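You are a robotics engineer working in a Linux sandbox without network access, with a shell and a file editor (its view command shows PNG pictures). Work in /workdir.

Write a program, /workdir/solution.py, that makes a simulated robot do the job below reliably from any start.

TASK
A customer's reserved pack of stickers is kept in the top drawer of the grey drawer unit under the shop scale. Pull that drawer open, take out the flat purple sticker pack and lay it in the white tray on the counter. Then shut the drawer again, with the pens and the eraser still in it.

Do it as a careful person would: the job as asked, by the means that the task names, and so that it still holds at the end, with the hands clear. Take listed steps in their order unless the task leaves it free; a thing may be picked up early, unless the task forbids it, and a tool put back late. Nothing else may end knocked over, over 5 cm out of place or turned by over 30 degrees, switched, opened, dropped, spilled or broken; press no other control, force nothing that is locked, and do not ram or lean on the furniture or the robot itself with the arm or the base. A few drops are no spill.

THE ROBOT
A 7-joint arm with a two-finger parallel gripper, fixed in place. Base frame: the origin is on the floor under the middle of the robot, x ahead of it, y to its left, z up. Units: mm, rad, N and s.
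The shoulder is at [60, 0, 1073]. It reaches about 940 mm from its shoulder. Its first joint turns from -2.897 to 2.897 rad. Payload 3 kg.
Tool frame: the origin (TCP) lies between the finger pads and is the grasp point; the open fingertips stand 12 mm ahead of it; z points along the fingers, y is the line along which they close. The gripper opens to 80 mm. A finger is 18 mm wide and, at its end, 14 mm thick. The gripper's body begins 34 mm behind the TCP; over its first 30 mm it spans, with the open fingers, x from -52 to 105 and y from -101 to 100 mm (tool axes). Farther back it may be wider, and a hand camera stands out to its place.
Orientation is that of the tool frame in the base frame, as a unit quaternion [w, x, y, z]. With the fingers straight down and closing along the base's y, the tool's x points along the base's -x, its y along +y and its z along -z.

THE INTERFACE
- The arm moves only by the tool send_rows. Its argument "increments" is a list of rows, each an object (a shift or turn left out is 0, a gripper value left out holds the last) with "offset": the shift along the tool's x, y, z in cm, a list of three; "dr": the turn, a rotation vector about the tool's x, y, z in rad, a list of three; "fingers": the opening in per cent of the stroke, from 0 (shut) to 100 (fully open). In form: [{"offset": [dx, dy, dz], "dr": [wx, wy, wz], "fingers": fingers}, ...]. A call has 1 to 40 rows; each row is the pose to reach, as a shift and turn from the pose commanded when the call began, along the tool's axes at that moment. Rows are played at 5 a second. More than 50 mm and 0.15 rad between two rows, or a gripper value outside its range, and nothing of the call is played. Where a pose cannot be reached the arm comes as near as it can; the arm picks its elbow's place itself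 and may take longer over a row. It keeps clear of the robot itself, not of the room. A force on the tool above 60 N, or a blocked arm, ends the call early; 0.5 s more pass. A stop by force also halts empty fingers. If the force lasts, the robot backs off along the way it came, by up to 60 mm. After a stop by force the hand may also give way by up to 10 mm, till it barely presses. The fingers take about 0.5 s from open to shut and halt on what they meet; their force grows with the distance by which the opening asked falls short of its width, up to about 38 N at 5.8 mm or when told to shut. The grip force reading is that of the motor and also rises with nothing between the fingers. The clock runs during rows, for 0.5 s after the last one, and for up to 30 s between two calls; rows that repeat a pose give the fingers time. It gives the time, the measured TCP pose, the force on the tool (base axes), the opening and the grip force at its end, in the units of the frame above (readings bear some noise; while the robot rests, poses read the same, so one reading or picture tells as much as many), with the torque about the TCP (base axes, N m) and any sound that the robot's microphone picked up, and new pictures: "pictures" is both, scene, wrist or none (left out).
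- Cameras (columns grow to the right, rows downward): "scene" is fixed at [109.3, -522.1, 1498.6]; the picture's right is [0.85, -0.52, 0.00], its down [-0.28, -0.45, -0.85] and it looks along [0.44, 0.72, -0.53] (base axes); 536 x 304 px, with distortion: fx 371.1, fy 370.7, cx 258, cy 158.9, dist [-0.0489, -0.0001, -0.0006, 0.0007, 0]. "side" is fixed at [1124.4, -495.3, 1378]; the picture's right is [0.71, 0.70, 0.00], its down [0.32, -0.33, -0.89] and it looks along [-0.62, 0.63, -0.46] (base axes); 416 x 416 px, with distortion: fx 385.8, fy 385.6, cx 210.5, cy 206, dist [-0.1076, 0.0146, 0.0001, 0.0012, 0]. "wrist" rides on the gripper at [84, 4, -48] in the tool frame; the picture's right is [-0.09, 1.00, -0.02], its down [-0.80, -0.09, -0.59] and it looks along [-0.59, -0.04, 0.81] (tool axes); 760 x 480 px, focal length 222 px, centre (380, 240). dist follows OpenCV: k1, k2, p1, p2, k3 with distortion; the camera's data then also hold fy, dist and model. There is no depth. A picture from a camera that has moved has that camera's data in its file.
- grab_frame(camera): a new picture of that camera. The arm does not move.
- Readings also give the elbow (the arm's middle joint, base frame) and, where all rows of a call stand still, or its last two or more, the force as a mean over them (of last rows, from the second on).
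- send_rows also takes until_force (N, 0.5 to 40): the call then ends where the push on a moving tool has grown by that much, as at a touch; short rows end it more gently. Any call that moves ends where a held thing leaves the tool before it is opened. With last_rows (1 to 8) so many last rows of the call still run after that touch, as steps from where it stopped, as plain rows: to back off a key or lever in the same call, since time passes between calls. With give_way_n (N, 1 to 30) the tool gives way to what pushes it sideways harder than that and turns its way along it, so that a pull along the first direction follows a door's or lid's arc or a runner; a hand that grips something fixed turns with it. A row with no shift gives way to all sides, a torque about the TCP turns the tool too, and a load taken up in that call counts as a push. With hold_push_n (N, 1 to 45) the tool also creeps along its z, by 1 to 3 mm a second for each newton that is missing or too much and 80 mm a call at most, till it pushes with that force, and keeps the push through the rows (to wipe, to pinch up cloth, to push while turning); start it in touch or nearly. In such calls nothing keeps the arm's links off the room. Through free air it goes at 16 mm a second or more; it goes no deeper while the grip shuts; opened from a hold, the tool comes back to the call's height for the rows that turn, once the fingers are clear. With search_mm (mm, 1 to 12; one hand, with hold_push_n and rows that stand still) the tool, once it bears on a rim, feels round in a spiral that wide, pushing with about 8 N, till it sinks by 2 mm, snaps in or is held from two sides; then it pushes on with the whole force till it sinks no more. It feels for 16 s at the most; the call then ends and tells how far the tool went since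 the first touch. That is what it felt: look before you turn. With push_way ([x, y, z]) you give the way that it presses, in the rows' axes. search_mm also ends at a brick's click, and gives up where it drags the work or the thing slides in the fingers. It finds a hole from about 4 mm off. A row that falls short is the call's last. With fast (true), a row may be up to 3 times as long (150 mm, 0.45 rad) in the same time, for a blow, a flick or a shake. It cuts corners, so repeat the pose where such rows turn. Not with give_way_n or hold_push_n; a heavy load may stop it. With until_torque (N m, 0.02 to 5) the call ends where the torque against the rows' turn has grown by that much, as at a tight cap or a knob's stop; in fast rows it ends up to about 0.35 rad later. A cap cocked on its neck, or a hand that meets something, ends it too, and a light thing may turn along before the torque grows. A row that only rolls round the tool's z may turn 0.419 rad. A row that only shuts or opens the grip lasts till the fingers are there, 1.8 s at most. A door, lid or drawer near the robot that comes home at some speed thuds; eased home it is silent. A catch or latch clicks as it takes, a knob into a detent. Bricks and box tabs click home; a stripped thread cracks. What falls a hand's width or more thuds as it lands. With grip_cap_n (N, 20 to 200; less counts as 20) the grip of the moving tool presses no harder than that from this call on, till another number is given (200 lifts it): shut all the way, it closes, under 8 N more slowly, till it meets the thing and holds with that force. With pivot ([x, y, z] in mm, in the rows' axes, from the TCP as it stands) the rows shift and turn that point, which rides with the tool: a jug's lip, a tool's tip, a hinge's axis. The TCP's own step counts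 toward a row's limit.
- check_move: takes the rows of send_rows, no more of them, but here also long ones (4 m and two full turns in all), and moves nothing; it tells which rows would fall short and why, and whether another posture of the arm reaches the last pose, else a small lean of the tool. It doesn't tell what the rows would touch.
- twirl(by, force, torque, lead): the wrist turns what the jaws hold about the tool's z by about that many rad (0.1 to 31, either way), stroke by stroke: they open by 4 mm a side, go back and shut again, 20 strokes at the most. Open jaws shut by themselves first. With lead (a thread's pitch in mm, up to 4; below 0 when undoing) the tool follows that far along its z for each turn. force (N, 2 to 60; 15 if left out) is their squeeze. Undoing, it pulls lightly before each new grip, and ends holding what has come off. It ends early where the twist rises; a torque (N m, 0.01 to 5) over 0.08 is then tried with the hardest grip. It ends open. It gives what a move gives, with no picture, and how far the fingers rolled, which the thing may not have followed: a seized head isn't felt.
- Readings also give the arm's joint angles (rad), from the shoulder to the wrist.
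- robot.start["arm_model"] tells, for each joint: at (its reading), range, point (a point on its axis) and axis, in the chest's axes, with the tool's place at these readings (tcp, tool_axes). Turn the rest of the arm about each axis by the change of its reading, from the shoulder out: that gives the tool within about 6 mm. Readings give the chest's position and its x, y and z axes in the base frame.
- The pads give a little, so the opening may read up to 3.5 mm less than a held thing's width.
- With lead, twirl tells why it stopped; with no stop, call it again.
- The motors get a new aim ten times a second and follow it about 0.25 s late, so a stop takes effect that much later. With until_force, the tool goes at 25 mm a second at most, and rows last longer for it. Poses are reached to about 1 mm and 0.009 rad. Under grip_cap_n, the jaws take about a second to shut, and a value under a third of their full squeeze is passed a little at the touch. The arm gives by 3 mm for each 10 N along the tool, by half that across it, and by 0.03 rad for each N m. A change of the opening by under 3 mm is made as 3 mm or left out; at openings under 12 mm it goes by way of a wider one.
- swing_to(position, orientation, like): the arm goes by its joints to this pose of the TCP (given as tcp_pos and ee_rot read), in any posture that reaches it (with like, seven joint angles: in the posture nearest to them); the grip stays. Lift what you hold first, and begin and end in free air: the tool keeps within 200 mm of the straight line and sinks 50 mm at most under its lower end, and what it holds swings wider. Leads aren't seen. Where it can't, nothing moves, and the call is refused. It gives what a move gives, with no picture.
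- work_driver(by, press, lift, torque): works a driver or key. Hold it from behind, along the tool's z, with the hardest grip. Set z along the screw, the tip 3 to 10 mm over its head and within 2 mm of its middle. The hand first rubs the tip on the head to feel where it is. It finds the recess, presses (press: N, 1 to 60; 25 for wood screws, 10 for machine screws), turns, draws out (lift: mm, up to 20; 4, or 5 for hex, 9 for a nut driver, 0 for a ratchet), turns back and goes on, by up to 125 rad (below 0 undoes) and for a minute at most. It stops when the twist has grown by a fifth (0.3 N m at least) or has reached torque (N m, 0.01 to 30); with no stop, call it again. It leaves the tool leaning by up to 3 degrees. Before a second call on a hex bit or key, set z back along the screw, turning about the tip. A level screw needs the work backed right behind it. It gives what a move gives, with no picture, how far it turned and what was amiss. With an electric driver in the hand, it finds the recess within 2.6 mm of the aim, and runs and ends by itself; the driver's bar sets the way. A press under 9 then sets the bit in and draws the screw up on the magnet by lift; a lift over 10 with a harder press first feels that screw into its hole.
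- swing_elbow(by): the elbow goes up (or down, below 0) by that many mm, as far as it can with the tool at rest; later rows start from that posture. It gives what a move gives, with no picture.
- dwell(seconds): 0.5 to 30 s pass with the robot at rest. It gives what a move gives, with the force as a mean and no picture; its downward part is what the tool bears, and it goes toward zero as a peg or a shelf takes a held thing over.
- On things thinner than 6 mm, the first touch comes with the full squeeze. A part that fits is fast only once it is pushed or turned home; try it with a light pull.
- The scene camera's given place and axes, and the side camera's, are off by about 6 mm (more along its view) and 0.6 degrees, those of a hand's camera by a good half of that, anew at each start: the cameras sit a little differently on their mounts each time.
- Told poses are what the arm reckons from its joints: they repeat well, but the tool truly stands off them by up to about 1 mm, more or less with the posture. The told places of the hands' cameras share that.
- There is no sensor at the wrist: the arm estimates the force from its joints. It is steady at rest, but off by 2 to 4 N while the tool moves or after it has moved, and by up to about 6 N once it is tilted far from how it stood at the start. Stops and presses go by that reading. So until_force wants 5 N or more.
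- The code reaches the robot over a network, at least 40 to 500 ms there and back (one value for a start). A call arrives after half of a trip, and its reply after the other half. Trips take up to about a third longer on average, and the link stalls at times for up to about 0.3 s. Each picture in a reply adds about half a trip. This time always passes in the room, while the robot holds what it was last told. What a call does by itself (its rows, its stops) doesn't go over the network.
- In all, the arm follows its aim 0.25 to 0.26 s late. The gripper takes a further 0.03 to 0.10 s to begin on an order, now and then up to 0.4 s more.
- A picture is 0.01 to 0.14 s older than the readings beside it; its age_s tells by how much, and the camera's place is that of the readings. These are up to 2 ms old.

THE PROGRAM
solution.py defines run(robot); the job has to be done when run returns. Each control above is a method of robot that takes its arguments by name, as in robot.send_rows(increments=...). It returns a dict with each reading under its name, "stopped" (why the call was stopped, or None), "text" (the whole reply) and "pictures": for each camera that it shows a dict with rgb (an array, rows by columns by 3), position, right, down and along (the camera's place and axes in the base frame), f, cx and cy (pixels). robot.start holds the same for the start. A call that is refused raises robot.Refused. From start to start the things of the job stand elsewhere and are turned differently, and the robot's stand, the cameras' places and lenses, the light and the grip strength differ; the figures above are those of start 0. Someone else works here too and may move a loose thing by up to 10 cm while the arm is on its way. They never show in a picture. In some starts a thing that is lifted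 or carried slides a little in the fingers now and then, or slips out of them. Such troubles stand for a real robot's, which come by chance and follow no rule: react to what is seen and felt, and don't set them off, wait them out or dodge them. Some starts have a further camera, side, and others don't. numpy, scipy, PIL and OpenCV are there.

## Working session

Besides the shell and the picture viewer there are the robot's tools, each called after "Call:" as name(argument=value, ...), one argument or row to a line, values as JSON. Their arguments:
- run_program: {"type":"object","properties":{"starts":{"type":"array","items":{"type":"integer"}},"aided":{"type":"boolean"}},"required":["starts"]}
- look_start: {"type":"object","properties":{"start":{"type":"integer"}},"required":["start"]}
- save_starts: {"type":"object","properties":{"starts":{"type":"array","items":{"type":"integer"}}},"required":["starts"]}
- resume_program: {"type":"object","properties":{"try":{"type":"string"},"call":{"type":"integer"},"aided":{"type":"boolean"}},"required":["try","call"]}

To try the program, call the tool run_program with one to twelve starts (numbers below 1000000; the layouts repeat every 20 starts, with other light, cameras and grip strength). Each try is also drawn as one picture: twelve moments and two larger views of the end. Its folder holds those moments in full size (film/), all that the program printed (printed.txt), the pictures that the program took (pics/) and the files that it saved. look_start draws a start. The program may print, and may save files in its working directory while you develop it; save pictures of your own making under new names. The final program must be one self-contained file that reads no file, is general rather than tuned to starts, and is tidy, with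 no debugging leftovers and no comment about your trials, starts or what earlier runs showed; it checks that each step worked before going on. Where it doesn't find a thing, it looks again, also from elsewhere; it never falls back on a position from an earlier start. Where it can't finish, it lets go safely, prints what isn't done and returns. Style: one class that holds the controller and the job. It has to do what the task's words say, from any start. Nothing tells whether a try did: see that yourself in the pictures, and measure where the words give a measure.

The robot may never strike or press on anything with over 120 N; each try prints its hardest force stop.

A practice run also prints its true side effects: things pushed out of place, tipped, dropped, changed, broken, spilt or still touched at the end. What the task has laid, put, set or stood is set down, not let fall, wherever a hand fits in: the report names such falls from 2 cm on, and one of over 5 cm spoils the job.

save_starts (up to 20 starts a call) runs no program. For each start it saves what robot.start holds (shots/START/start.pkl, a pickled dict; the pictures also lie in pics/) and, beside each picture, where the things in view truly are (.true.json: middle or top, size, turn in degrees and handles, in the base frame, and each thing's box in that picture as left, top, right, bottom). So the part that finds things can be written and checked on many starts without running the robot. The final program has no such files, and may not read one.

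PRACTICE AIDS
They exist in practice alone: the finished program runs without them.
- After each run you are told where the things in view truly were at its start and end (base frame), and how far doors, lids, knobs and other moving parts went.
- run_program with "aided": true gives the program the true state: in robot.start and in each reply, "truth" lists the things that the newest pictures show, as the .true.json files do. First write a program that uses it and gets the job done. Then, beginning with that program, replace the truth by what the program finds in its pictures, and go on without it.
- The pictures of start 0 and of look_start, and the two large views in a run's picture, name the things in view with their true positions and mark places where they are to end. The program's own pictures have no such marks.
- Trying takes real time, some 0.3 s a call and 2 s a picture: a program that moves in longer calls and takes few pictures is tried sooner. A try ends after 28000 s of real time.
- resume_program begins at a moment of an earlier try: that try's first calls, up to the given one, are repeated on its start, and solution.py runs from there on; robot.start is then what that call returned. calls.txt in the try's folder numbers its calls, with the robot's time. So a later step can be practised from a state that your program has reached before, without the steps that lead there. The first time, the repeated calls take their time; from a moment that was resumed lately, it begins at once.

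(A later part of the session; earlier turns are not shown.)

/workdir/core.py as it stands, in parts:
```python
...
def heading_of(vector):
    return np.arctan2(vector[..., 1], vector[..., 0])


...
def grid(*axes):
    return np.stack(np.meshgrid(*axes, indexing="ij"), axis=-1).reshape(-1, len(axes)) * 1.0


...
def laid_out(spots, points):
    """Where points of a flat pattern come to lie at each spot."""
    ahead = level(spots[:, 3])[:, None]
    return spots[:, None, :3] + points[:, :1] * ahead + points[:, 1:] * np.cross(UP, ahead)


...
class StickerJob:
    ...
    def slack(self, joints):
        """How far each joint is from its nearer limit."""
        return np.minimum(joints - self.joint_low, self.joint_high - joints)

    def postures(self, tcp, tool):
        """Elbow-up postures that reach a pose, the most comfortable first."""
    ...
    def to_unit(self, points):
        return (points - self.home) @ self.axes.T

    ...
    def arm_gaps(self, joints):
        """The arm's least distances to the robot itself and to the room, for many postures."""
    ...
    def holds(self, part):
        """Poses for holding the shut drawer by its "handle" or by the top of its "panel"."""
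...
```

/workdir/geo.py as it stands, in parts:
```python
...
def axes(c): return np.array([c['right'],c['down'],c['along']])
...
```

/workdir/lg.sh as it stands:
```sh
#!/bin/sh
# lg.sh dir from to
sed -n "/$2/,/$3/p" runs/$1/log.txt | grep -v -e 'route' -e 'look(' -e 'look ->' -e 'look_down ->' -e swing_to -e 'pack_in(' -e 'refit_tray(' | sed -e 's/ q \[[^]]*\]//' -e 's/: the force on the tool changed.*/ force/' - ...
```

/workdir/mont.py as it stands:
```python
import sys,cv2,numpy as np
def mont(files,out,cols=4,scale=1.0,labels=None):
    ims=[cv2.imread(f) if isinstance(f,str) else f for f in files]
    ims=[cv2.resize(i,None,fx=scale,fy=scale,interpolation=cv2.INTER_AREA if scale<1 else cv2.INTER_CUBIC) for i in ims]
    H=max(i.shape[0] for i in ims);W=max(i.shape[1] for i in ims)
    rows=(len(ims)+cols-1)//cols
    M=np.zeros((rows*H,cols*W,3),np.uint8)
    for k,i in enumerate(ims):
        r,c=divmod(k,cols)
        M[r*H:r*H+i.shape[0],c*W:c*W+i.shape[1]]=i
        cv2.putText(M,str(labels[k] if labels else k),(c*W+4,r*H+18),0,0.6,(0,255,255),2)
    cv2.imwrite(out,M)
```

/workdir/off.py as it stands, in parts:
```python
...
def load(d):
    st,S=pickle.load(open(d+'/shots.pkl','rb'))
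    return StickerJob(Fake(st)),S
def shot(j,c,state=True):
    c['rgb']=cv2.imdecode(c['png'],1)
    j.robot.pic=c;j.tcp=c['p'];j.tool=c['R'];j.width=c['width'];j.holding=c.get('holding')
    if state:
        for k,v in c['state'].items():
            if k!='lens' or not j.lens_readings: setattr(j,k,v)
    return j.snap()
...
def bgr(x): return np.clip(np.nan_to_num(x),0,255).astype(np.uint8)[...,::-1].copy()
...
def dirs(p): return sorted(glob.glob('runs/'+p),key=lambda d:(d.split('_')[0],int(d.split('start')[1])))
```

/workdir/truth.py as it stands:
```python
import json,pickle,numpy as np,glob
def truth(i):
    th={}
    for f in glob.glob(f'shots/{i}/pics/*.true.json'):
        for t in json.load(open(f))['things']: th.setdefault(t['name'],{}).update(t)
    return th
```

```bash
cd /workdir && python ev.py '011*' | cut -c1-900
```

```text
011_start25 g.63 g.85 notray notray F p.61@278,-45,-29 A p.88 p.88 low0.82[-0.6 -0.6] w58.7 [-40.00,0.00] HOOK drop [  -2. -162.  161.] F p.85@80,-156,-29 A p.82 p.83 low0.81[0.5 0.2] None F p.86@80,-156,-29 A p.80 p.81 low0.81[0.2 0.1] w59.1 [-25.00,-0.36] HOOK drop [  74. -138.  163.] <thud> F p.86@56,-170,-29 A OPEN_FURTHER NUDGE None F p.87@83,-135,-29 A p.82 p.77 low0.58[9.5 1.3] w58.7 [40.00,0.12] HOOK drop [-152. -467.  164.] F p.17 p.72 A p.74 p.73 low0.03[8.2 2. ] None F p.17 p.72 A p.78 p.79 low0.64[-1.1 2.6] w58.7 [-17.50,0.00] t1.00 V p.75@-153,-571,112 <click> home 
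011_start26 g.75 g.94 F p.76@292,110,-29 A p.92 p.92 low0.88[-0.7 0.7] w58.8 [-20.00,-0.36] SLIP[231.4 59.3 163.4] <thud> HOOK drop [231.  59. 163.] F p.82@258,97,-29 A p.92 p.92 low0.82[-2.1 1. ] w58.8 [-12.50,-0.24] HOOK drop [ -18. -167.  164.] F p.22 p.88 A p.89 p.89 low0.81[-3.4 1.6] None F p.22 p.88 A p.90 p.86 p.90 p.85 None F p.21 p.88 A p.89 p.85 p.90 p.86 None F p.21 p.88 A p.90 p.86 p.90 p.85 None F p.21 p.87 A p.89 p.86 p.90 p.85 None F p.21 p.87 A p.90 p.85 p.91 p.84 None F p.21 p.88 A p.89 p.86 p.90 p.84 None F p.21 p.88 A p.90 p.85 p.90 p.85 None F p.21 p.87 A p.90 p.84 p.90 p.85 None F p.22 p.88 A p.90 p.86 p.90 p.85 None F p.22 p.87 A p.90 p.85 p.90 p.85 None F p.23 p.88 A p.90 p.86 p.91 p.85 None F p.22 p.87 A p.90 p.85 p.90 p.86 None F p.21 p.88 A p.90 p.85 p.90 p.85 None F p.21 p.87 A p.90 p.85 p.91 p.86 None F p.22 p.87 A p.89 p.85 p.90 p.85 None F p.21 p.88 A p.90 p
011_start27 g.77 g.97 F p.86@224,-118,-29 A p.88 p.90 low0.83[-0. -0.6] w59.1 [-2.50,0.00] HOOK drop [  -1. -162.  163.] F p.95@162,-168,-29 A NUDGE None F p.93@168,-124,-29 A p.95 p.97 low0.76[-0.7 0.5] w58.9 [-2.50,0.00] HOOK drop [ -17. -166.  162.] F p.38 p.93 A p.98 p.96 low0.89[-2. -0.3] w58.9 [-32.50,0.00] HOOK drop [ -78. -357.  162.] F p.16 p.76 A p.74 p.74 low0.55[-3.1 -5.6] w58.9 [-10.00,0.00] t1.00 V p.80@-94,-424,112 <click> home 
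011_start28 g.75 g.92 F p.80@186,-73,-29 A p.90 p.90 low0.79[-0.6 1.5] w58.7 [-5.00,0.12] SLIP[ -12.5 -165.7 162.1] HOOK drop [ -13. -166.  162.] F p.87@76,-193,-29 A OPEN_FURTHER NUDGE <click> home Not done: laying the sticker pack in the tray (no grasp takes the sticker pack from where it lies to the tray).
011_start29 g.64 g.86 F p.83@136,-130,-29 A NUDGE None F p.80@127,-86,-29 A p.89 p.87 p.89 p.89 low0.84[ 0.2 -0.7] w58.8 [20.00,0.00] HOOK drop [ -22. -169.  162.] F p.82@44,-48,-29 A OPEN_FURTHER NUDGE None F p.81@81,-23,-29 A OPEN_FURTHER NUDGE None F p.74@115,-0,-29 A p.90 p.89 low0.88[-0.2 -1.1] w58.8 [-2.50,0.00] HOOK drop [ 66. -83. 164.] <thud> F p.84@59,-87,-29 A OPEN_FURTHER NUDGE None F p.78@83,-48,-29 A OPEN_FURTHER NUDGE None F p.79@109,-11,-29 A p.90 p.89 low0.88[-0.1 -0.7] w58.8 [-25.00,0.00] HOOK drop [ -88. -324.  162.] F p.06 p.68 A p.76 p.76 low0.65[-3. -0.6] None F p.06 p.69 A p.74 p.79 low0.74[-4.3 0.8] w58.8 [-20.00,0.00] t1.00 V p.71@-143,-483,112 <click> home 
011_start30 g.67 g.90 F p.82@139,-119,-29 A p.92 p.92 low0.86[ 0.9 -0.3] w58.8 [-2.50,0.00] HOOK drop [ -23. -169.  164.] F p.41 p.69 A p.89 p.89 low0.82[ 1.4 -0.4] w58.8 [5.00,0.00] HOOK drop [ -53. -273.  164.] F p.21 p.75 A p.88 p.89 low0.82[ 1.2 -0. ] w58.8 [-40.00,0.00] HOOK drop [ -92. -425.  164.] F p.19 p.57 p.71 A p.71 p.73 low0.57[-6.3 1.5] w59.1 [-2.50,0.00] t1.00 V p.76@-126,-488,113 MISSHOLD MISSHOLD MISSHOLD Not done: shutting the drawer (the fingers did not keep hold of the drawer's panel).
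011_start31 g.65 g.90 F p.55 p.38 p.22 p.60 A p.87 p.73 low0.76[-1.7 0.7] w58.8 [10.00,0.00] SLIP[238.4 -52.2 101.4] <thud> F p.54 p.36 p.21 p.59 A p.75 p.74 low0.77[-1.6 0.5] w58.8 [10.00,0.00] HOOK drop [ 106. -113.  164.] <thud> F p.66@99,-133,-29 A p.67 p.68 low0.75[-3.3 1.2] w58.8 [-12.50,0.00] SLIP[ 107.6 -141.2 103.8] F p.69@120,-155,-29 A p.74 p.74 low0.75[-0.5 -0. ] w58.8 [-5.00,0.00] HOOK drop [  -5. -162.  164.] <thud> F p.66@58,-148,-29 A OPEN_FURTHER NUDGE None F p.71@89,-114,-29 A p.75 p.75 low0.69[2.3 0.1] w59.1 [-20.00,-0.36] HOOK drop [  -2. -163.  164.] F p.69@88,-129,-29 A OPEN_FURTHER NUDGE None F p.69@116,-93,-29 A p.66 p.69 low0.65[9.4 1.4] w58.8 [17.50,0.00] t1.00 V p.53 p.46 p.56 <click> home 
011_start32 g.40 g.87 F p.67@254,-22,-29 A p.88 p.87 low0.75[ 0.2 -0.2] w58.8 [-25.00,0.00] HOOK drop [  50. -135.  162.] <thud> F p.84@89,-188,-29 A OPEN_FURTHER NUDGE None F p.80@108,-149,-29 A OPEN_FURTHER NUDGE None F p.84@131,-109,-29 A p.89 p.89 low0.84[-0.2 -0.1] w58.8 [-10.00,0.00] HOOK drop [ -44. -176.  163.] F p.39 p.76 A p.86 p.86 low0.08[-3.1 9.5] None F p.18 p.70 A p.80 p.79 low0.78[0.7 0.1] w58.8 [5.00,0.00] HOOK drop [-106. -296.  164.] F p.17 p.73 A p.81 p.81 low0.81[-0.5 0.8] w58.8 [-10.00,0.00] t1.00 V p.66@-113,-359,112 <click> home 
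```

```bash
cd /workdir && ./lg.sh 011_start30 '^shut_drawer' 'XXX' | head -60
```

```text
shut_drawer()
 plan_slide(handle,0.00) -> [365.01,None,None] 
 slide_drawer(panel,200.00)
 plan_slide(panel,200.00) -> [200.00,[[701.07 260.32 860.18],arr(3, 3)],arr(35, 7)] 
 take_hold(panel,[[701.07 260.32 860.18],arr(3, 3)],arr(35, 7))
 #115 rows 3 t=202 u [ -40.3 -446.3 390.6] w 50.1 F [0.6, 3.0, 0.9] 
 #118 rows 9 {'until_force': 10} t=209 u [317.2 160.2 82.8] w 50.1 F [-0.6, 3.6, 2.7] STOP stopped in row 7 force
 #119 rows 3 {'grip_cap_n': 200, 'give_way_n': 4} t=211 u [317.2 160. 82.8] w 0.0 F [-0.9, 2.4, 1.1] 
 take_hold -> False 
 let_go()
 #120 rows 3 t=213 u [318.9 160.5 82.8] w 49.7 F [-0.2, 2.8, 1.0] 
 #121 rows 5 t=214 u [318.4 160.5 127.7] w 49.7 F [0.1, 0.5, 0.5] 
 #122 rows 3 t=216 u [318.4 160.5 127.6] w 79.7 F [0.1, 0.5, 0.6] 
 let_go -> None 
 recheck_drawer()
 look_down([277.88 34.89 797.18],380,0.00)
 #124 snap 29 
 update_opening([shot],150) -> True opening 365.0 TRUE now 362.2 home [ 3. 0.7 -0.2] yaw -0.0
 recheck_drawer -> True 
 plan_slide(panel,200.00) -> [200.00,[[701.07 260.32 860.18],arr(3, 3)],arr(35, 7)] 
 take_hold(panel,[[701.07 260.32 860.18],arr(3, 3)],arr(35, 7))
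 #125 rows 3 t=220 u [286.4 94.7 288.3] w 49.7 F [1.7, 1.8, 1.2] 
 #127 rows 10 {'until_force': 10} t=225 u [318.2 160. 82.8] w 49.7 F [-0.4, 2.9, 1.5] STOP stopped in row 8 force
 #128 rows 3 {'grip_cap_n': 200, 'give_way_n': 4} t=227 u [318.2 160. 82.8] w 0.0 F [-0.5, 2.8, 1.6] 
 take_hold -> False 
 let_go()
 #129 rows 3 t=228 u [318.2 160. 82.8] w 49.7 F [-0.4, 2.9, 1.6] 
 #130 rows 5 t=230 u [318.5 159.6 127.7] w 49.7 F [-0.1, 2.1, 1.2] 
 #131 rows 3 t=231 u [318.5 159.5 127.7] w 79.6 F [-0.2, 2.1, 1.4] 
 let_go -> None 
 recheck_drawer()
 look_down([277.88 34.89 797.18],380,0.00)
 #133 snap 30 
 update_opening([shot],150) -> True opening 365.0 TRUE now 361.8 home [ 2.7 0.4 -0.2] yaw 0.1
 recheck_drawer -> True 
 plan_slide(panel,200.00) -> [200.00,[[701.07 260.32 860.18],arr(3, 3)],arr(35, 7)] 
 take_hold(panel,[[701.07 260.32 860.18],arr(3, 3)],arr(35, 7))
 #134 rows 3 t=236 u [287.1 94.9 288.4] w 49.7 F [2.4, 2.4, 0.8] 
 #136 rows 9 {'until_force': 10} t=241 u [318.1 159.9 82.4] w 49.8 F [-1.6, 3.4, 2.4] STOP stopped in row 7 force
 #137 rows 3 {'grip_cap_n': 200, 'give_way_n': 4} t=242 u [317.9 160. 82.4] w 0.0 F [-2.6, 2.2, -0.5] 
 take_hold -> False 
 let_go()
 #138 rows 3 t=244 u [317.9 160. 82.4] w 49.9 F [-1.9, 1.8, -0.5] 
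 #139 rows 5 t=245 u [318.6 159.6 127.6] w 49.9 F [-1.4, 1.3, 1.0] 
 #140 rows 3 t=247 u [318.6 159.6 127.5] w 80.0 F [-1.5, 1.3, 1.0] 
 let_go -> None 
 recheck_drawer()
 look_down([277.88 34.89 797.18],380,0.00)
 #142 snap 31 
 update_opening([shot],150) -> True opening 365.0 TRUE now 361.4 home [ 3.1 0.4 -0.2] yaw 0.1
 recheck_drawer -> True 
let_go()
 #143 rows 3 t=251 u [286.7 94.7 288.4] w 80.0 F [1.3, 2.2, -0.3] 
let_go -> None 
```

```bash
cd /workdir && cat > t13.py <<'E'
from off import *
seen=set()
for d in dirs('0[01][0789]*'):
    n=int(d.split('start')[1])%20
    if n in seen: continue
    j,S=load(d);c=S[-1]
    for k,v in c['state'].items(): setattr(j,k,v)
    T=c['truth']
    if 'shop scale' not in T: continue
    seen.add(n)
    P=T['shop scale'];y=np.radians(P['yaw'])
    print(n,j.to_unit(np.array(P['centre'])).round(),P['size'],'yaw %.0f'%np.degrees((y-heading_of(j.axes[0])+np.pi)%(2*np.pi)-np.pi),'button',j.to_unit(np.array(T['shop scale tare button']['centre'])).round(),
      ' '.join('%s %s'%(k[:4],j.to_unit(np.array(S[8]['truth'][k]['centre']))[:2].round()) for k in S[8]['truth'] if any(w in k for w in ('pen','eraser','highl','marker'))))
print(list(T))
E
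python t13.py; ./lg.sh 011_start26 'HOOK drop \[ -18' 'XXX' | grep -v -e search -e update_opening -e look_down | sed -n '14,44p' | cut -c1-170
```

```text
1 [-330.   86.  314.] [320.0, 360.0, 420.0] yaw 46 button [-185.   30.  168.] tape [-442. -525.] high [53. 55.] mark [-37. 132.] eras [ 33. 211.]
2 [-333.   71.  312.] [320.0, 360.0, 420.0] yaw 117 button [-231.  189.  166.] high [50. 45.] eras [ 30. 203.] mark [-40. 122.]
3 [-350.   76.  313.] [320.0, 360.0, 420.0] yaw 65 button [-195.   71.  168.] eras [33. 75.] high [   1. -106.] mark [-37.  -6.]
4 [-348.   90.  313.] [320.0, 360.0, 420.0] yaw 114 button [-242.  203.  167.] high [132.  22.] mark [44. 99.] eras [113. 179.]
 #69 snap 16 
 pack_in -> [[523.24 523.39 907.98 2.83],0.88] u[ -24. -156. 113.] ERR [1.7 4.2] dz 3 yaw -1.8
find_pack -> [523.24 523.39 907.98 2.83] 
pick([523.24 523.39 907.98 2.83])
 aim([523.24 523.39 907.98 2.83])
 plan_grasp([523.24 523.39 907.98 2.83],[]) -> [[504.2 529.5 913.98 2.83],-20.00,-0.24] 
 #71 snap 17 
 pack_in -> [[528.5 528.92 907.98 2.86],0.89] u[ -31. -155. 113.] ERR [-1.9 -2.5] dz 3 yaw -0.4
 plan_grasp([528.5 528.92 907.98 2.86],[shot]) -> [[509.31 534.56 913.98 2.86],-20.00,-0.24] 
 #72 rows 2 {'until_force': 12} t=134 u [ -22.4 -174. 249.8] w 79.8 F [-1.5, -0.9, -0.4] 
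 #73 snap 18 
 pack_in -> [[528.13 529.27 907.98 2.86],0.89] u[ -31. -156. 113.] ERR [-1.4 -2.8] dz 3 yaw -0.4
 aim -> [[528.13 529.27 907.98 2.86],[[508.94 534.91 913.98 2.86],-20.00,-0.24]] 
 #74 rows 21 {'until_force': 8} t=139 u [ -22.4 -173.9 148.9] w 79.8 F [1.3, 0.7, -0.5] 
 #75 snap 19 
 #76 rows 21 {'until_force': 5} t=142 u [ -22.6 -174.2 126.6] w 79.8 F [-0.2, 0.6, 0.1] STOP stopped in row 13 force
 #77 rows 4 t=144 u [ -22.4 -174. 162.6] w 79.8 F [-1.1, 0.8, -0.6] 
 #78 rows 5 t=145 u [ -22.9 -173.5 258.5] w 79.8 F [-0.6, 0.6, -1.1] 
pick -> None 
find_pack()
 #80 snap 20 
 pack_in -> [[579.38 366.98 765.98 5.86],0.22] u[ 55. -9. -29.] ERR [-95.4 139.1] dz -139 yaw 171.9
 #82 snap 21 
 pack_in -> [[524.16 524.12 907.98 2.83],0.88] u[ -25. -155. 113.] ERR [1. 3.3] dz 3 yaw -1.9
find_pack -> [524.16 524.12 907.98 2.83] 
pick([524.16 524.12 907.98 2.83])
 aim([524.16 524.12 907.98 2.83])
 plan_grasp([524.16 524.12 907.98 2.83],[]) -> [[555.1 514.14 913.98 5.97],-32.50,-0.12] 
 #84 snap 22 
 pack_in -> [[523.41 527.88 907.98 2.84],0.90] u[ -27. -159. 113.] ERR [ 2.7 -0.1] dz 3 yaw -1.2
 plan_grasp([523.41 527.88 907.98 2.84],[shot]) -> [[540.12 522.7 913.98 2.84],17.50,0.00] Traceback (most recent call last):
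  File "/workdir/t13.py", line 12, in <module>
    print(n,j.to_unit(np.array(P['centre'])).round(),P['size'],'yaw %.0f'%np.degrees((y-heading_of(j.axes[0])+np.pi)%(2*np.pi)-np.pi),'button',j.to_unit(np.array(T['shop scale tare button']['centre'])).round(),
                                                                                                                                                                  ~^^^^^^^^^^^^^^^^^^^^^^^^^^
KeyError: 'shop scale tare button'
```

```bash
cd /workdir && cat > t13.py <<'E'
from off import *
seen=set()
for d in dirs('0[01][01789]*'):
    n=int(d.split('start')[1])%20
    if n in seen: continue
    j,S=load(d);c=S[-1]
    for k,v in c['state'].items(): setattr(j,k,v)
    T=c['truth']
    if 'shop scale' not in T or j.home is None: continue
    seen.add(n)
    P=T['shop scale'];y=np.radians(P['yaw'])
    C=j.to_unit(laid_out(np.r_[P['centre'],y][None],grid([-1,1],[-1,1])*(160,180))[0])[:,:2].round()
    print(n,'corners',C[np.argsort(-C[:,0])][:2].tolist(),'tray',j.to_unit(np.array(T['weighing tray']['top']))[:2].round(),
      ' '.join('%s %s'%(k[:5],j.to_unit(np.array(T[k]['centre']))[:3].round().astype(int)) for k in T if 'centre' in T[k] and not any(w in k for w in ('drawer','eraser','highl','marker','scale','tray','sticker','door'))))
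E
python t13.py; cat > t11.py <<'E'
from off import *
ims=[]
for d,ks in (('011_start26',(18,19)),('011_start25',None),('011_start29',None)):
    j,S=load('runs/'+d)
    if ks is None:
        lows=[k for k,c in enumerate(S) if c['tag'].endswith('pick')]
        k=lows[1] if '25' in d else lows[3]; ks=(k-1,k)
    for k in ks:
        c=S[k];s=shot(j,c);ims.append(bgr(c['rgb']))
mont(ims[0::2]+ims[1::2],'v/p.png',3,0.7)
E
python t11.py
```

```text
1 corners [[-89.0, 77.0], [-311.0, -154.0]] tray [-162. -545.] small [-404 -268  119] tape  [-442 -525  133] tumbl [-312 -810  150] water [-497 -679  210] lid [-497 -679  314]
2 corners [[-100.0, 10.0], [-245.0, 295.0]] tray [-151. -330.] small [-435 -273  117] tape  [-477 -569  138]
3 corners [[-120.0, 146.0], [-254.0, -145.0]] tray [-144. -356.] small [-425 -280  118] tape  [-412 -510  139]
4 corners [[-119.0, 17.0], [-248.0, 309.0]] tray [-110. -613.] tumbl [-279 -818  149] tape  [-483 -508  132] small [-431 -288  118]
5 corners [[-116.0, 133.0], [-307.0, -172.0]] tray [-144. -568.] small [-417 -282  148] lid [-473 -758  313] tape  [-456 -544  139] water [-473 -758  209] tumbl [-321 -863  149] spong [ -203 -1012   119]
6 corners [[-95.0, 73.0], [-322.0, -153.0]] tray [-132. -425.] small [-418 -268  118] tape  [-487 -538  132] tumbl [-318 -809  149]
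7 corners [[-100.0, 25.0], [-262.0, 300.0]] tray [-108. -423.] small [-409 -291  119] tape  [-449 -548  140] tumbl [-318 -847  150] spong [ -197 -1009   120]
8 corners [[-118.0, 14.0], [-245.0, 308.0]] tray [-143. -476.] tape  [-438 -473  138] small [-419 -271  117] tumbl [-295 -830  148]
9 corners [[-87.0, 76.0], [-305.0, -158.0]] tray [-155. -489.] small [-420 -264  118] tape  [-416 -475  139] lid [-448 -777  313] water [-448 -777  209] tumbl [-342 -831  149]
10 corners [[-115.0, 145.0], [-319.0, -152.0]] tray [-150. -500.] small [-418 -285  117] tape  [-475 -573  138] tumbl [-366 -857  148]
11 corners [[-145.0, 220.0], [-171.0, -99.0]] tray [-116. -369.] small [-431 -275  119] tape  [-497 -523  133] tumbl [-285 -769  150]
12 corners [[-153.0, -60.0], [-188.0, 258.0]] tray [-127. -352.] 
13 corners [[-127.0, 221.0], [-168.0, -96.0]] tray [-148. -360.] small [-427 -285  117] tape  [-437 -527  138] tumbl [-289 -751  148]
14 corners [[-157.0, 225.0], [-182.0, -94.0]] tray [-131. -544.] small [-404 -288  119] tape  [-393 -521  133] lid [-431 -719  314] tumbl [-316 -811  150] water [-431 -719  211]
15 corners [[-112.0, 167.0], [-221.0, -134.0]] tray [-114. -436.] small [-423 -274  118] tumbl [-343 -749  149] tape  [-522 -513  139]
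16 corners [[-90.0, 73.0], [-307.0, 308.0]] tray [-148. -465.] small [-416 -285  117] tape  [-426 -515  138] tumbl [-317 -810  148]
17 corners [[-116.0, -17.0], [-223.0, 285.0]] tray [-173. -404.] small [-421 -278  119] tape  [-475 -533  140]
18 corners [[-161.0, 223.0], [-180.0, -96.0]] tray [-136. -459.] tape  [-426 -494  139] small [-431 -289  118] lid [-515 -667  313] water [-515 -667  210] tumbl [-320 -842  149]
19 corners [[-106.0, 20.0], [-227.0, 316.0]] tray [-157. -288.] 
0 corners [[-139.0, 237.0], [-163.0, -82.0]] tray [-164. -445.] small [-433 -284  117] water [-451 -680  209] tumbl [-322 -810  148] tape  [-528 -543  131] lid [-451 -680  312]
```

View /workdir/v/p.png

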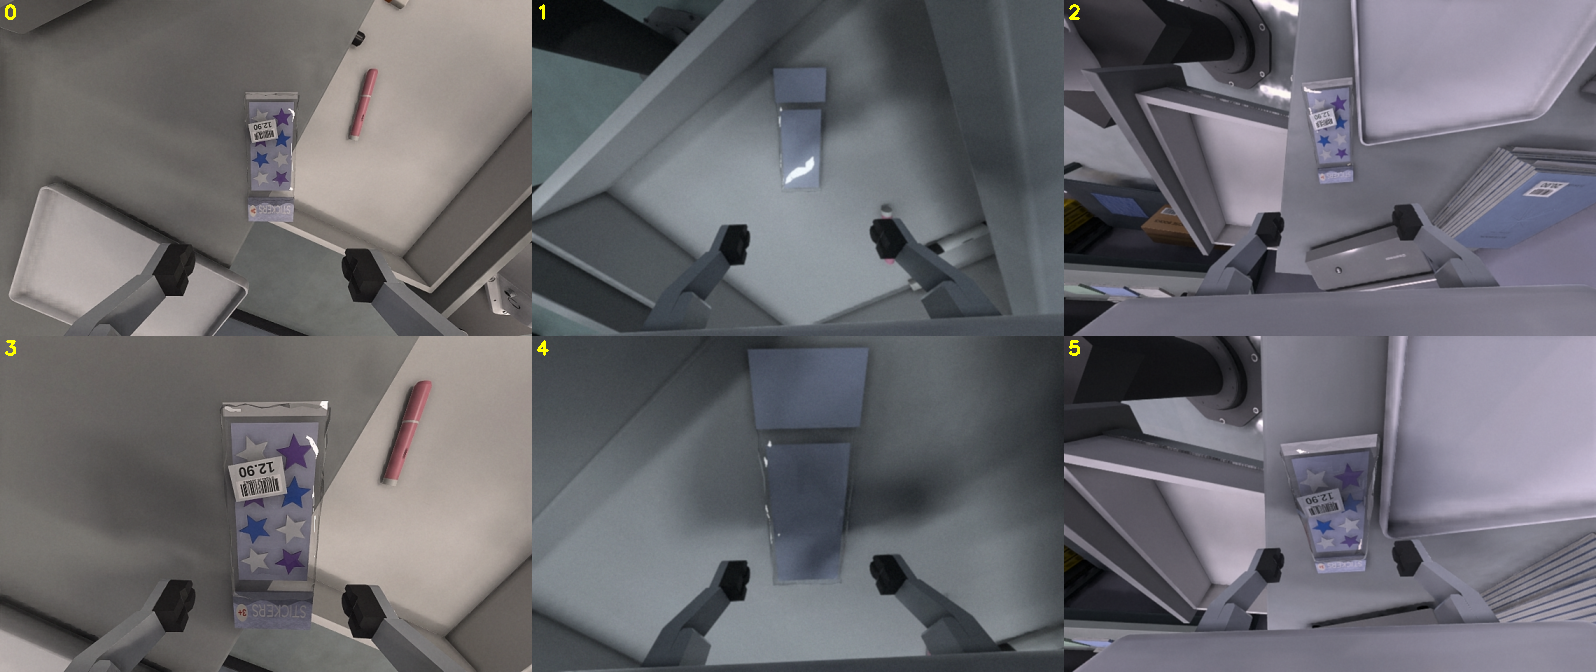

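```bash
cd /workdir && for d in runs/009* runs/01*; do grep -h "until_force': 5}" $d/log.txt | sed -e 's/.* u \[ *[^ ]* *[^ ]* *\([^ ]*\) *\] w \([^ ]*\) .*/\1/' | tr '\n' ' '; echo " $d"; done; grep -h "until_force': 5}" runs/011_start25/log.txt runs/011_start26/log.txt | sed -n '2p;9p' | cut -c1-600
```

```text
-21.2 -21.5 -23.5 121.9  runs/009_start1
-24.2 -24.3 124.9  runs/009_start12
-24.7 124.8  runs/009_start13
-24.3 -24.4 -24.5 122.4  runs/009_start16
-24.2 -24.2 -24.2 119.3  runs/009_start19
-24. 120.9  runs/009_start7
-24.8  runs/010_start20
-21.9  runs/010_start21
-24.3  runs/010_start22
-23.7 120.2 120.4  runs/010_start23
-22.4  runs/010_start24
-24.6 115.1 115. 115.  runs/010_start25
-24.6 -5.7 -22.4 -23.7 119. 120.1  runs/011_start25
-22.4 -22.8 126.6  runs/011_start26
-24.5 -24.7 115.1 119.2 121.4  runs/011_start27
-22.8  runs/011_start28
-24.3 -24.3 -24.3 133.3 115.6 120.8  runs/011_start29
-24. 115.7 116. 120. 119.8  runs/011_start30
-23.8 -23.8 -23.7 -23.7 -21.5 -23.9 123.7  runs/011_start31
-24.3 -24.5 115.1 118.9 120.4  runs/011_start32
  #65 send_rows 21 {'until_force': 5} t=118 u [ 102.1 -118.9   -5.7] w 79.8 F [-1.4, 0.3, -0.4] q [0.5  0.66 0.02 1.9  0.31 0.72 0.84]  STOP stopped in row 8: the force on the tool changed by as much as was asked; the commanded pose now lies on the row's line, as far along as the tool got
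  #76 send_rows 21 {'until_force': 5} t=142 u [ -22.6 -174.2  126.6] w 79.8 F [-0.2, 0.6, 0.1] q [ 0.89  0.58  0.02  1.67 -0.32  0.83 -1.74]  STOP stopped in row 13: the force on the tool changed by as much as was asked; the commanded pose now lies on the row's line, as far along as the tool got
```

```bash
cd /workdir && cat mc.py; grep -n "def nudge" -A22 core.py | head -5
```

```text
import pickle,sys,time,numpy as np
from core import *
from truth import truth
from geo import frame
from multiprocessing import Pool
np.set_printoptions(precision=2,suppress=True,linewidth=200)
class Fake:
    class Refused(Exception):pass
    def __init__(s,start): s.start=start
def work(i):
    j=StickerJob(Fake(pickle.load(open(f'shots/{i}/start.pkl','rb'))));rg=np.random.default_rng(i)
    T=truth(i);h,h0,a,s=frame(T);j.home=h0;j.axes=np.array([a,s,UP]);j.opening=j.free_travel()
    W=T['weighing tray'];j.tray=np.r_[W['top'][:2],h0[2]+122,np.radians(W['yaw'])]
    bad=[];mar=[];nohover=0;gaps=[]
    for n in range(40):
        while True:
            p=np.r_[j.from_unit([j.opening+rg.uniform(-290,-140),rg.uniform(-150,150),-29]),rg.uniform(0,2*np.pi)]
            c=j.to_unit(laid_out(p[None],grid([-1,1],[-1,1])*PACK_HALF)[0])
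            if c[:,0].max()<j.opening-72:break
        g=j.plan_grasp(p)
        if g is None: bad.append((j.to_unit(p[:3])[:2].round().astype(int).tolist(),round(np.degrees(p[3]-heading_of(a))%360)));continue
        spot,lead,tilt=g
        post=j.postures(spot[:3]+HOVER*UP,downward(spot[3],tilt))
        if not len(post) or np.minimum(*j.arm_gaps(post)).max()<8: nohover+=1;continue
        q=post[np.minimum(*j.arm_gaps(post))>8][:1]
        q,ok=j.inverse(spot[:3],downward(spot[3],tilt),q,steps=12);gaps.append((j.slack(q).min() if ok[0] else -1,j.arm_gaps(q)[0][0]))
        ps,c=j.plan_placing(lead,tilt,j.twist(spot[:3],spot[3]));mar.append(j.tray_margin((ps+np.r_[lead*level(ps[3]),0])[None])[0])
    return '%d open %.0f nohover %d slack/self %s margin min %.0f med %.0f bad %d %s'%(i,j.opening,nohover,np.min(gaps,0),min(mar),np.median(mar),len(bad),bad[:5])
if __name__=='__main__':
    print('\n'.join(Pool(2).map(work,range(20))))
913:    def nudge(self, pack):
914-        """Slide a pack that the hand cannot straddle towards the open middle of the drawer."""
915-        way = (self.from_unit([(self.opening + BOX_FRONT) / 2, 0, 0]) - pack[:3]) * (1, 1, 0)
916-        way *= min(1.0, 45 / length(way))
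917-        along, heading, tilt = grid(ticks(-52, 30, 10), np.arange(24) * np.pi / 12,
```

```bash
cd /workdir && ./lg.sh 011_start30 '^slide_drawer(handle' '^find_pack' 230 | head -24; grep -A12 '^ *let_go' runs/011_start30/log.txt | head -3 | cut -c1-200; cat > t14.py <<'E'
from off import *
j,S=load('runs/011_start30');c=S[-1];shot(j,c);j.joints=c['q']
for w in (80,50):
  j.width=w
  for tcp,tool in j.holds('handle'):
    for back in (45,0):
        q=j.postures(tcp+j.axes[0]*j.opening-back*tool[:,2],tool)
        print(w,back,len(q),len(q) and (j.slack(q).min(1).max().round(2),j.arm_gaps(q)[0].max().round(),q[:,3].max().round(2),np.minimum(j.slack(q).min(1),j.arm_gaps(q)[0]/200).max().round(3)))
E
python t14.py
```

```text
slide_drawer(handle,364.95)
 plan_slide(handle,364.95) -> [364.95,[[591.12 300.16 796.89],arr(3, 3)],arr(19, 7)] 
 take_hold(handle,[[591.12 300.16 796.89],arr(3, 3)],arr(19, 7))
 #20 rows 3 t=29 u [ -44.2 -440.7 408.1] w 50.1 F [-1.7, 3.1, 1.7] 
 #24 rows 10 {'until_force': 10} t=38 u [39.8 52. 0.1] w 50.1 F [-0.9, 2.4, -1.5] 
 #25 rows 3 {'grip_cap_n': 200, 'give_way_n': 4} t=40 u [40.3 52.1 -0.7] w 11.7 F [-1.0, 2.3, -0.8] 
 take_hold -> True 
 shift_drawer(364.95,40)
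 #26 rows 33 {'until_force': 40, 'give_way_n': 8} t=47 u [201. 51.4 -0.8] w 11.7 F [-2.3, 7.5, 0.2] 
 #27 rows 33 {'until_force': 40, 'give_way_n': 8} t=54 u [363.1 50.7 -0.8] w 11.7 F [-3.2, 5.9, 0.1] 
 shift_drawer -> False opening 365.0
 let_go()
 #28 rows 3 t=56 u [362.8 52.3 -0.8] w 49.7 F [-1.5, 2.4, 0.1] 
 #29 rows 5 t=58 u [406.6 54.5 10.6] w 49.7 F [-3.2, 2.0, -1.4] 
 #30 rows 3 t=59 u [406.8 54.3 10.8] w 79.7 F [-2.8, 1.9, -1.5] 
 let_go -> None 
slide_drawer -> True opening 365.0
find_pack()
  let_go()
    #28 send_rows 3  t=56 u [362.8  52.3  -0.8] w 49.7 F [-1.5, 2.4, 0.1] q [-0.04  0.5  -0.44  2.91  1.86  1.6  -1.73]  
    #29 send_rows 5  t=58 u [406.6  54.5  10.6] w 49.7 F [-3.2, 2.0, -1.4] q [-0.11  0.48 -0.57  2.93  1.67  1.61 -1.74]  
80 45 29 (np.float64(0.0), np.float64(3.0), np.float64(3.04), np.float64(0.002))
80 0 31 (np.float64(0.19), np.float64(9.0), np.float64(3.04), np.float64(0.041))
80 45 35 (np.float64(0.1), np.float64(41.0), np.float64(3.03), np.float64(0.1))
80 0 41 (np.float64(0.14), np.float64(60.0), np.float64(3.03), np.float64(0.141))
80 45 0 0
80 0 2 (np.float64(0.18), np.float64(-125.0), np.float64(2.86), np.float64(-0.623))
50 45 29 (np.float64(0.0), np.float64(3.0), np.float64(3.04), np.float64(0.002))
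50 0 31 (np.float64(0.19), np.float64(9.0), np.float64(3.04), np.float64(0.041))
50 45 35 (np.float64(0.1), np.float64(41.0), np.float64(3.03), np.float64(0.1))
50 0 41 (np.float64(0.14), np.float64(60.0), np.float64(3.03), np.float64(0.141))
50 45 0 0
50 0 2 (np.float64(0.18), np.float64(-125.0), np.float64(2.86), np.float64(-0.623))
```

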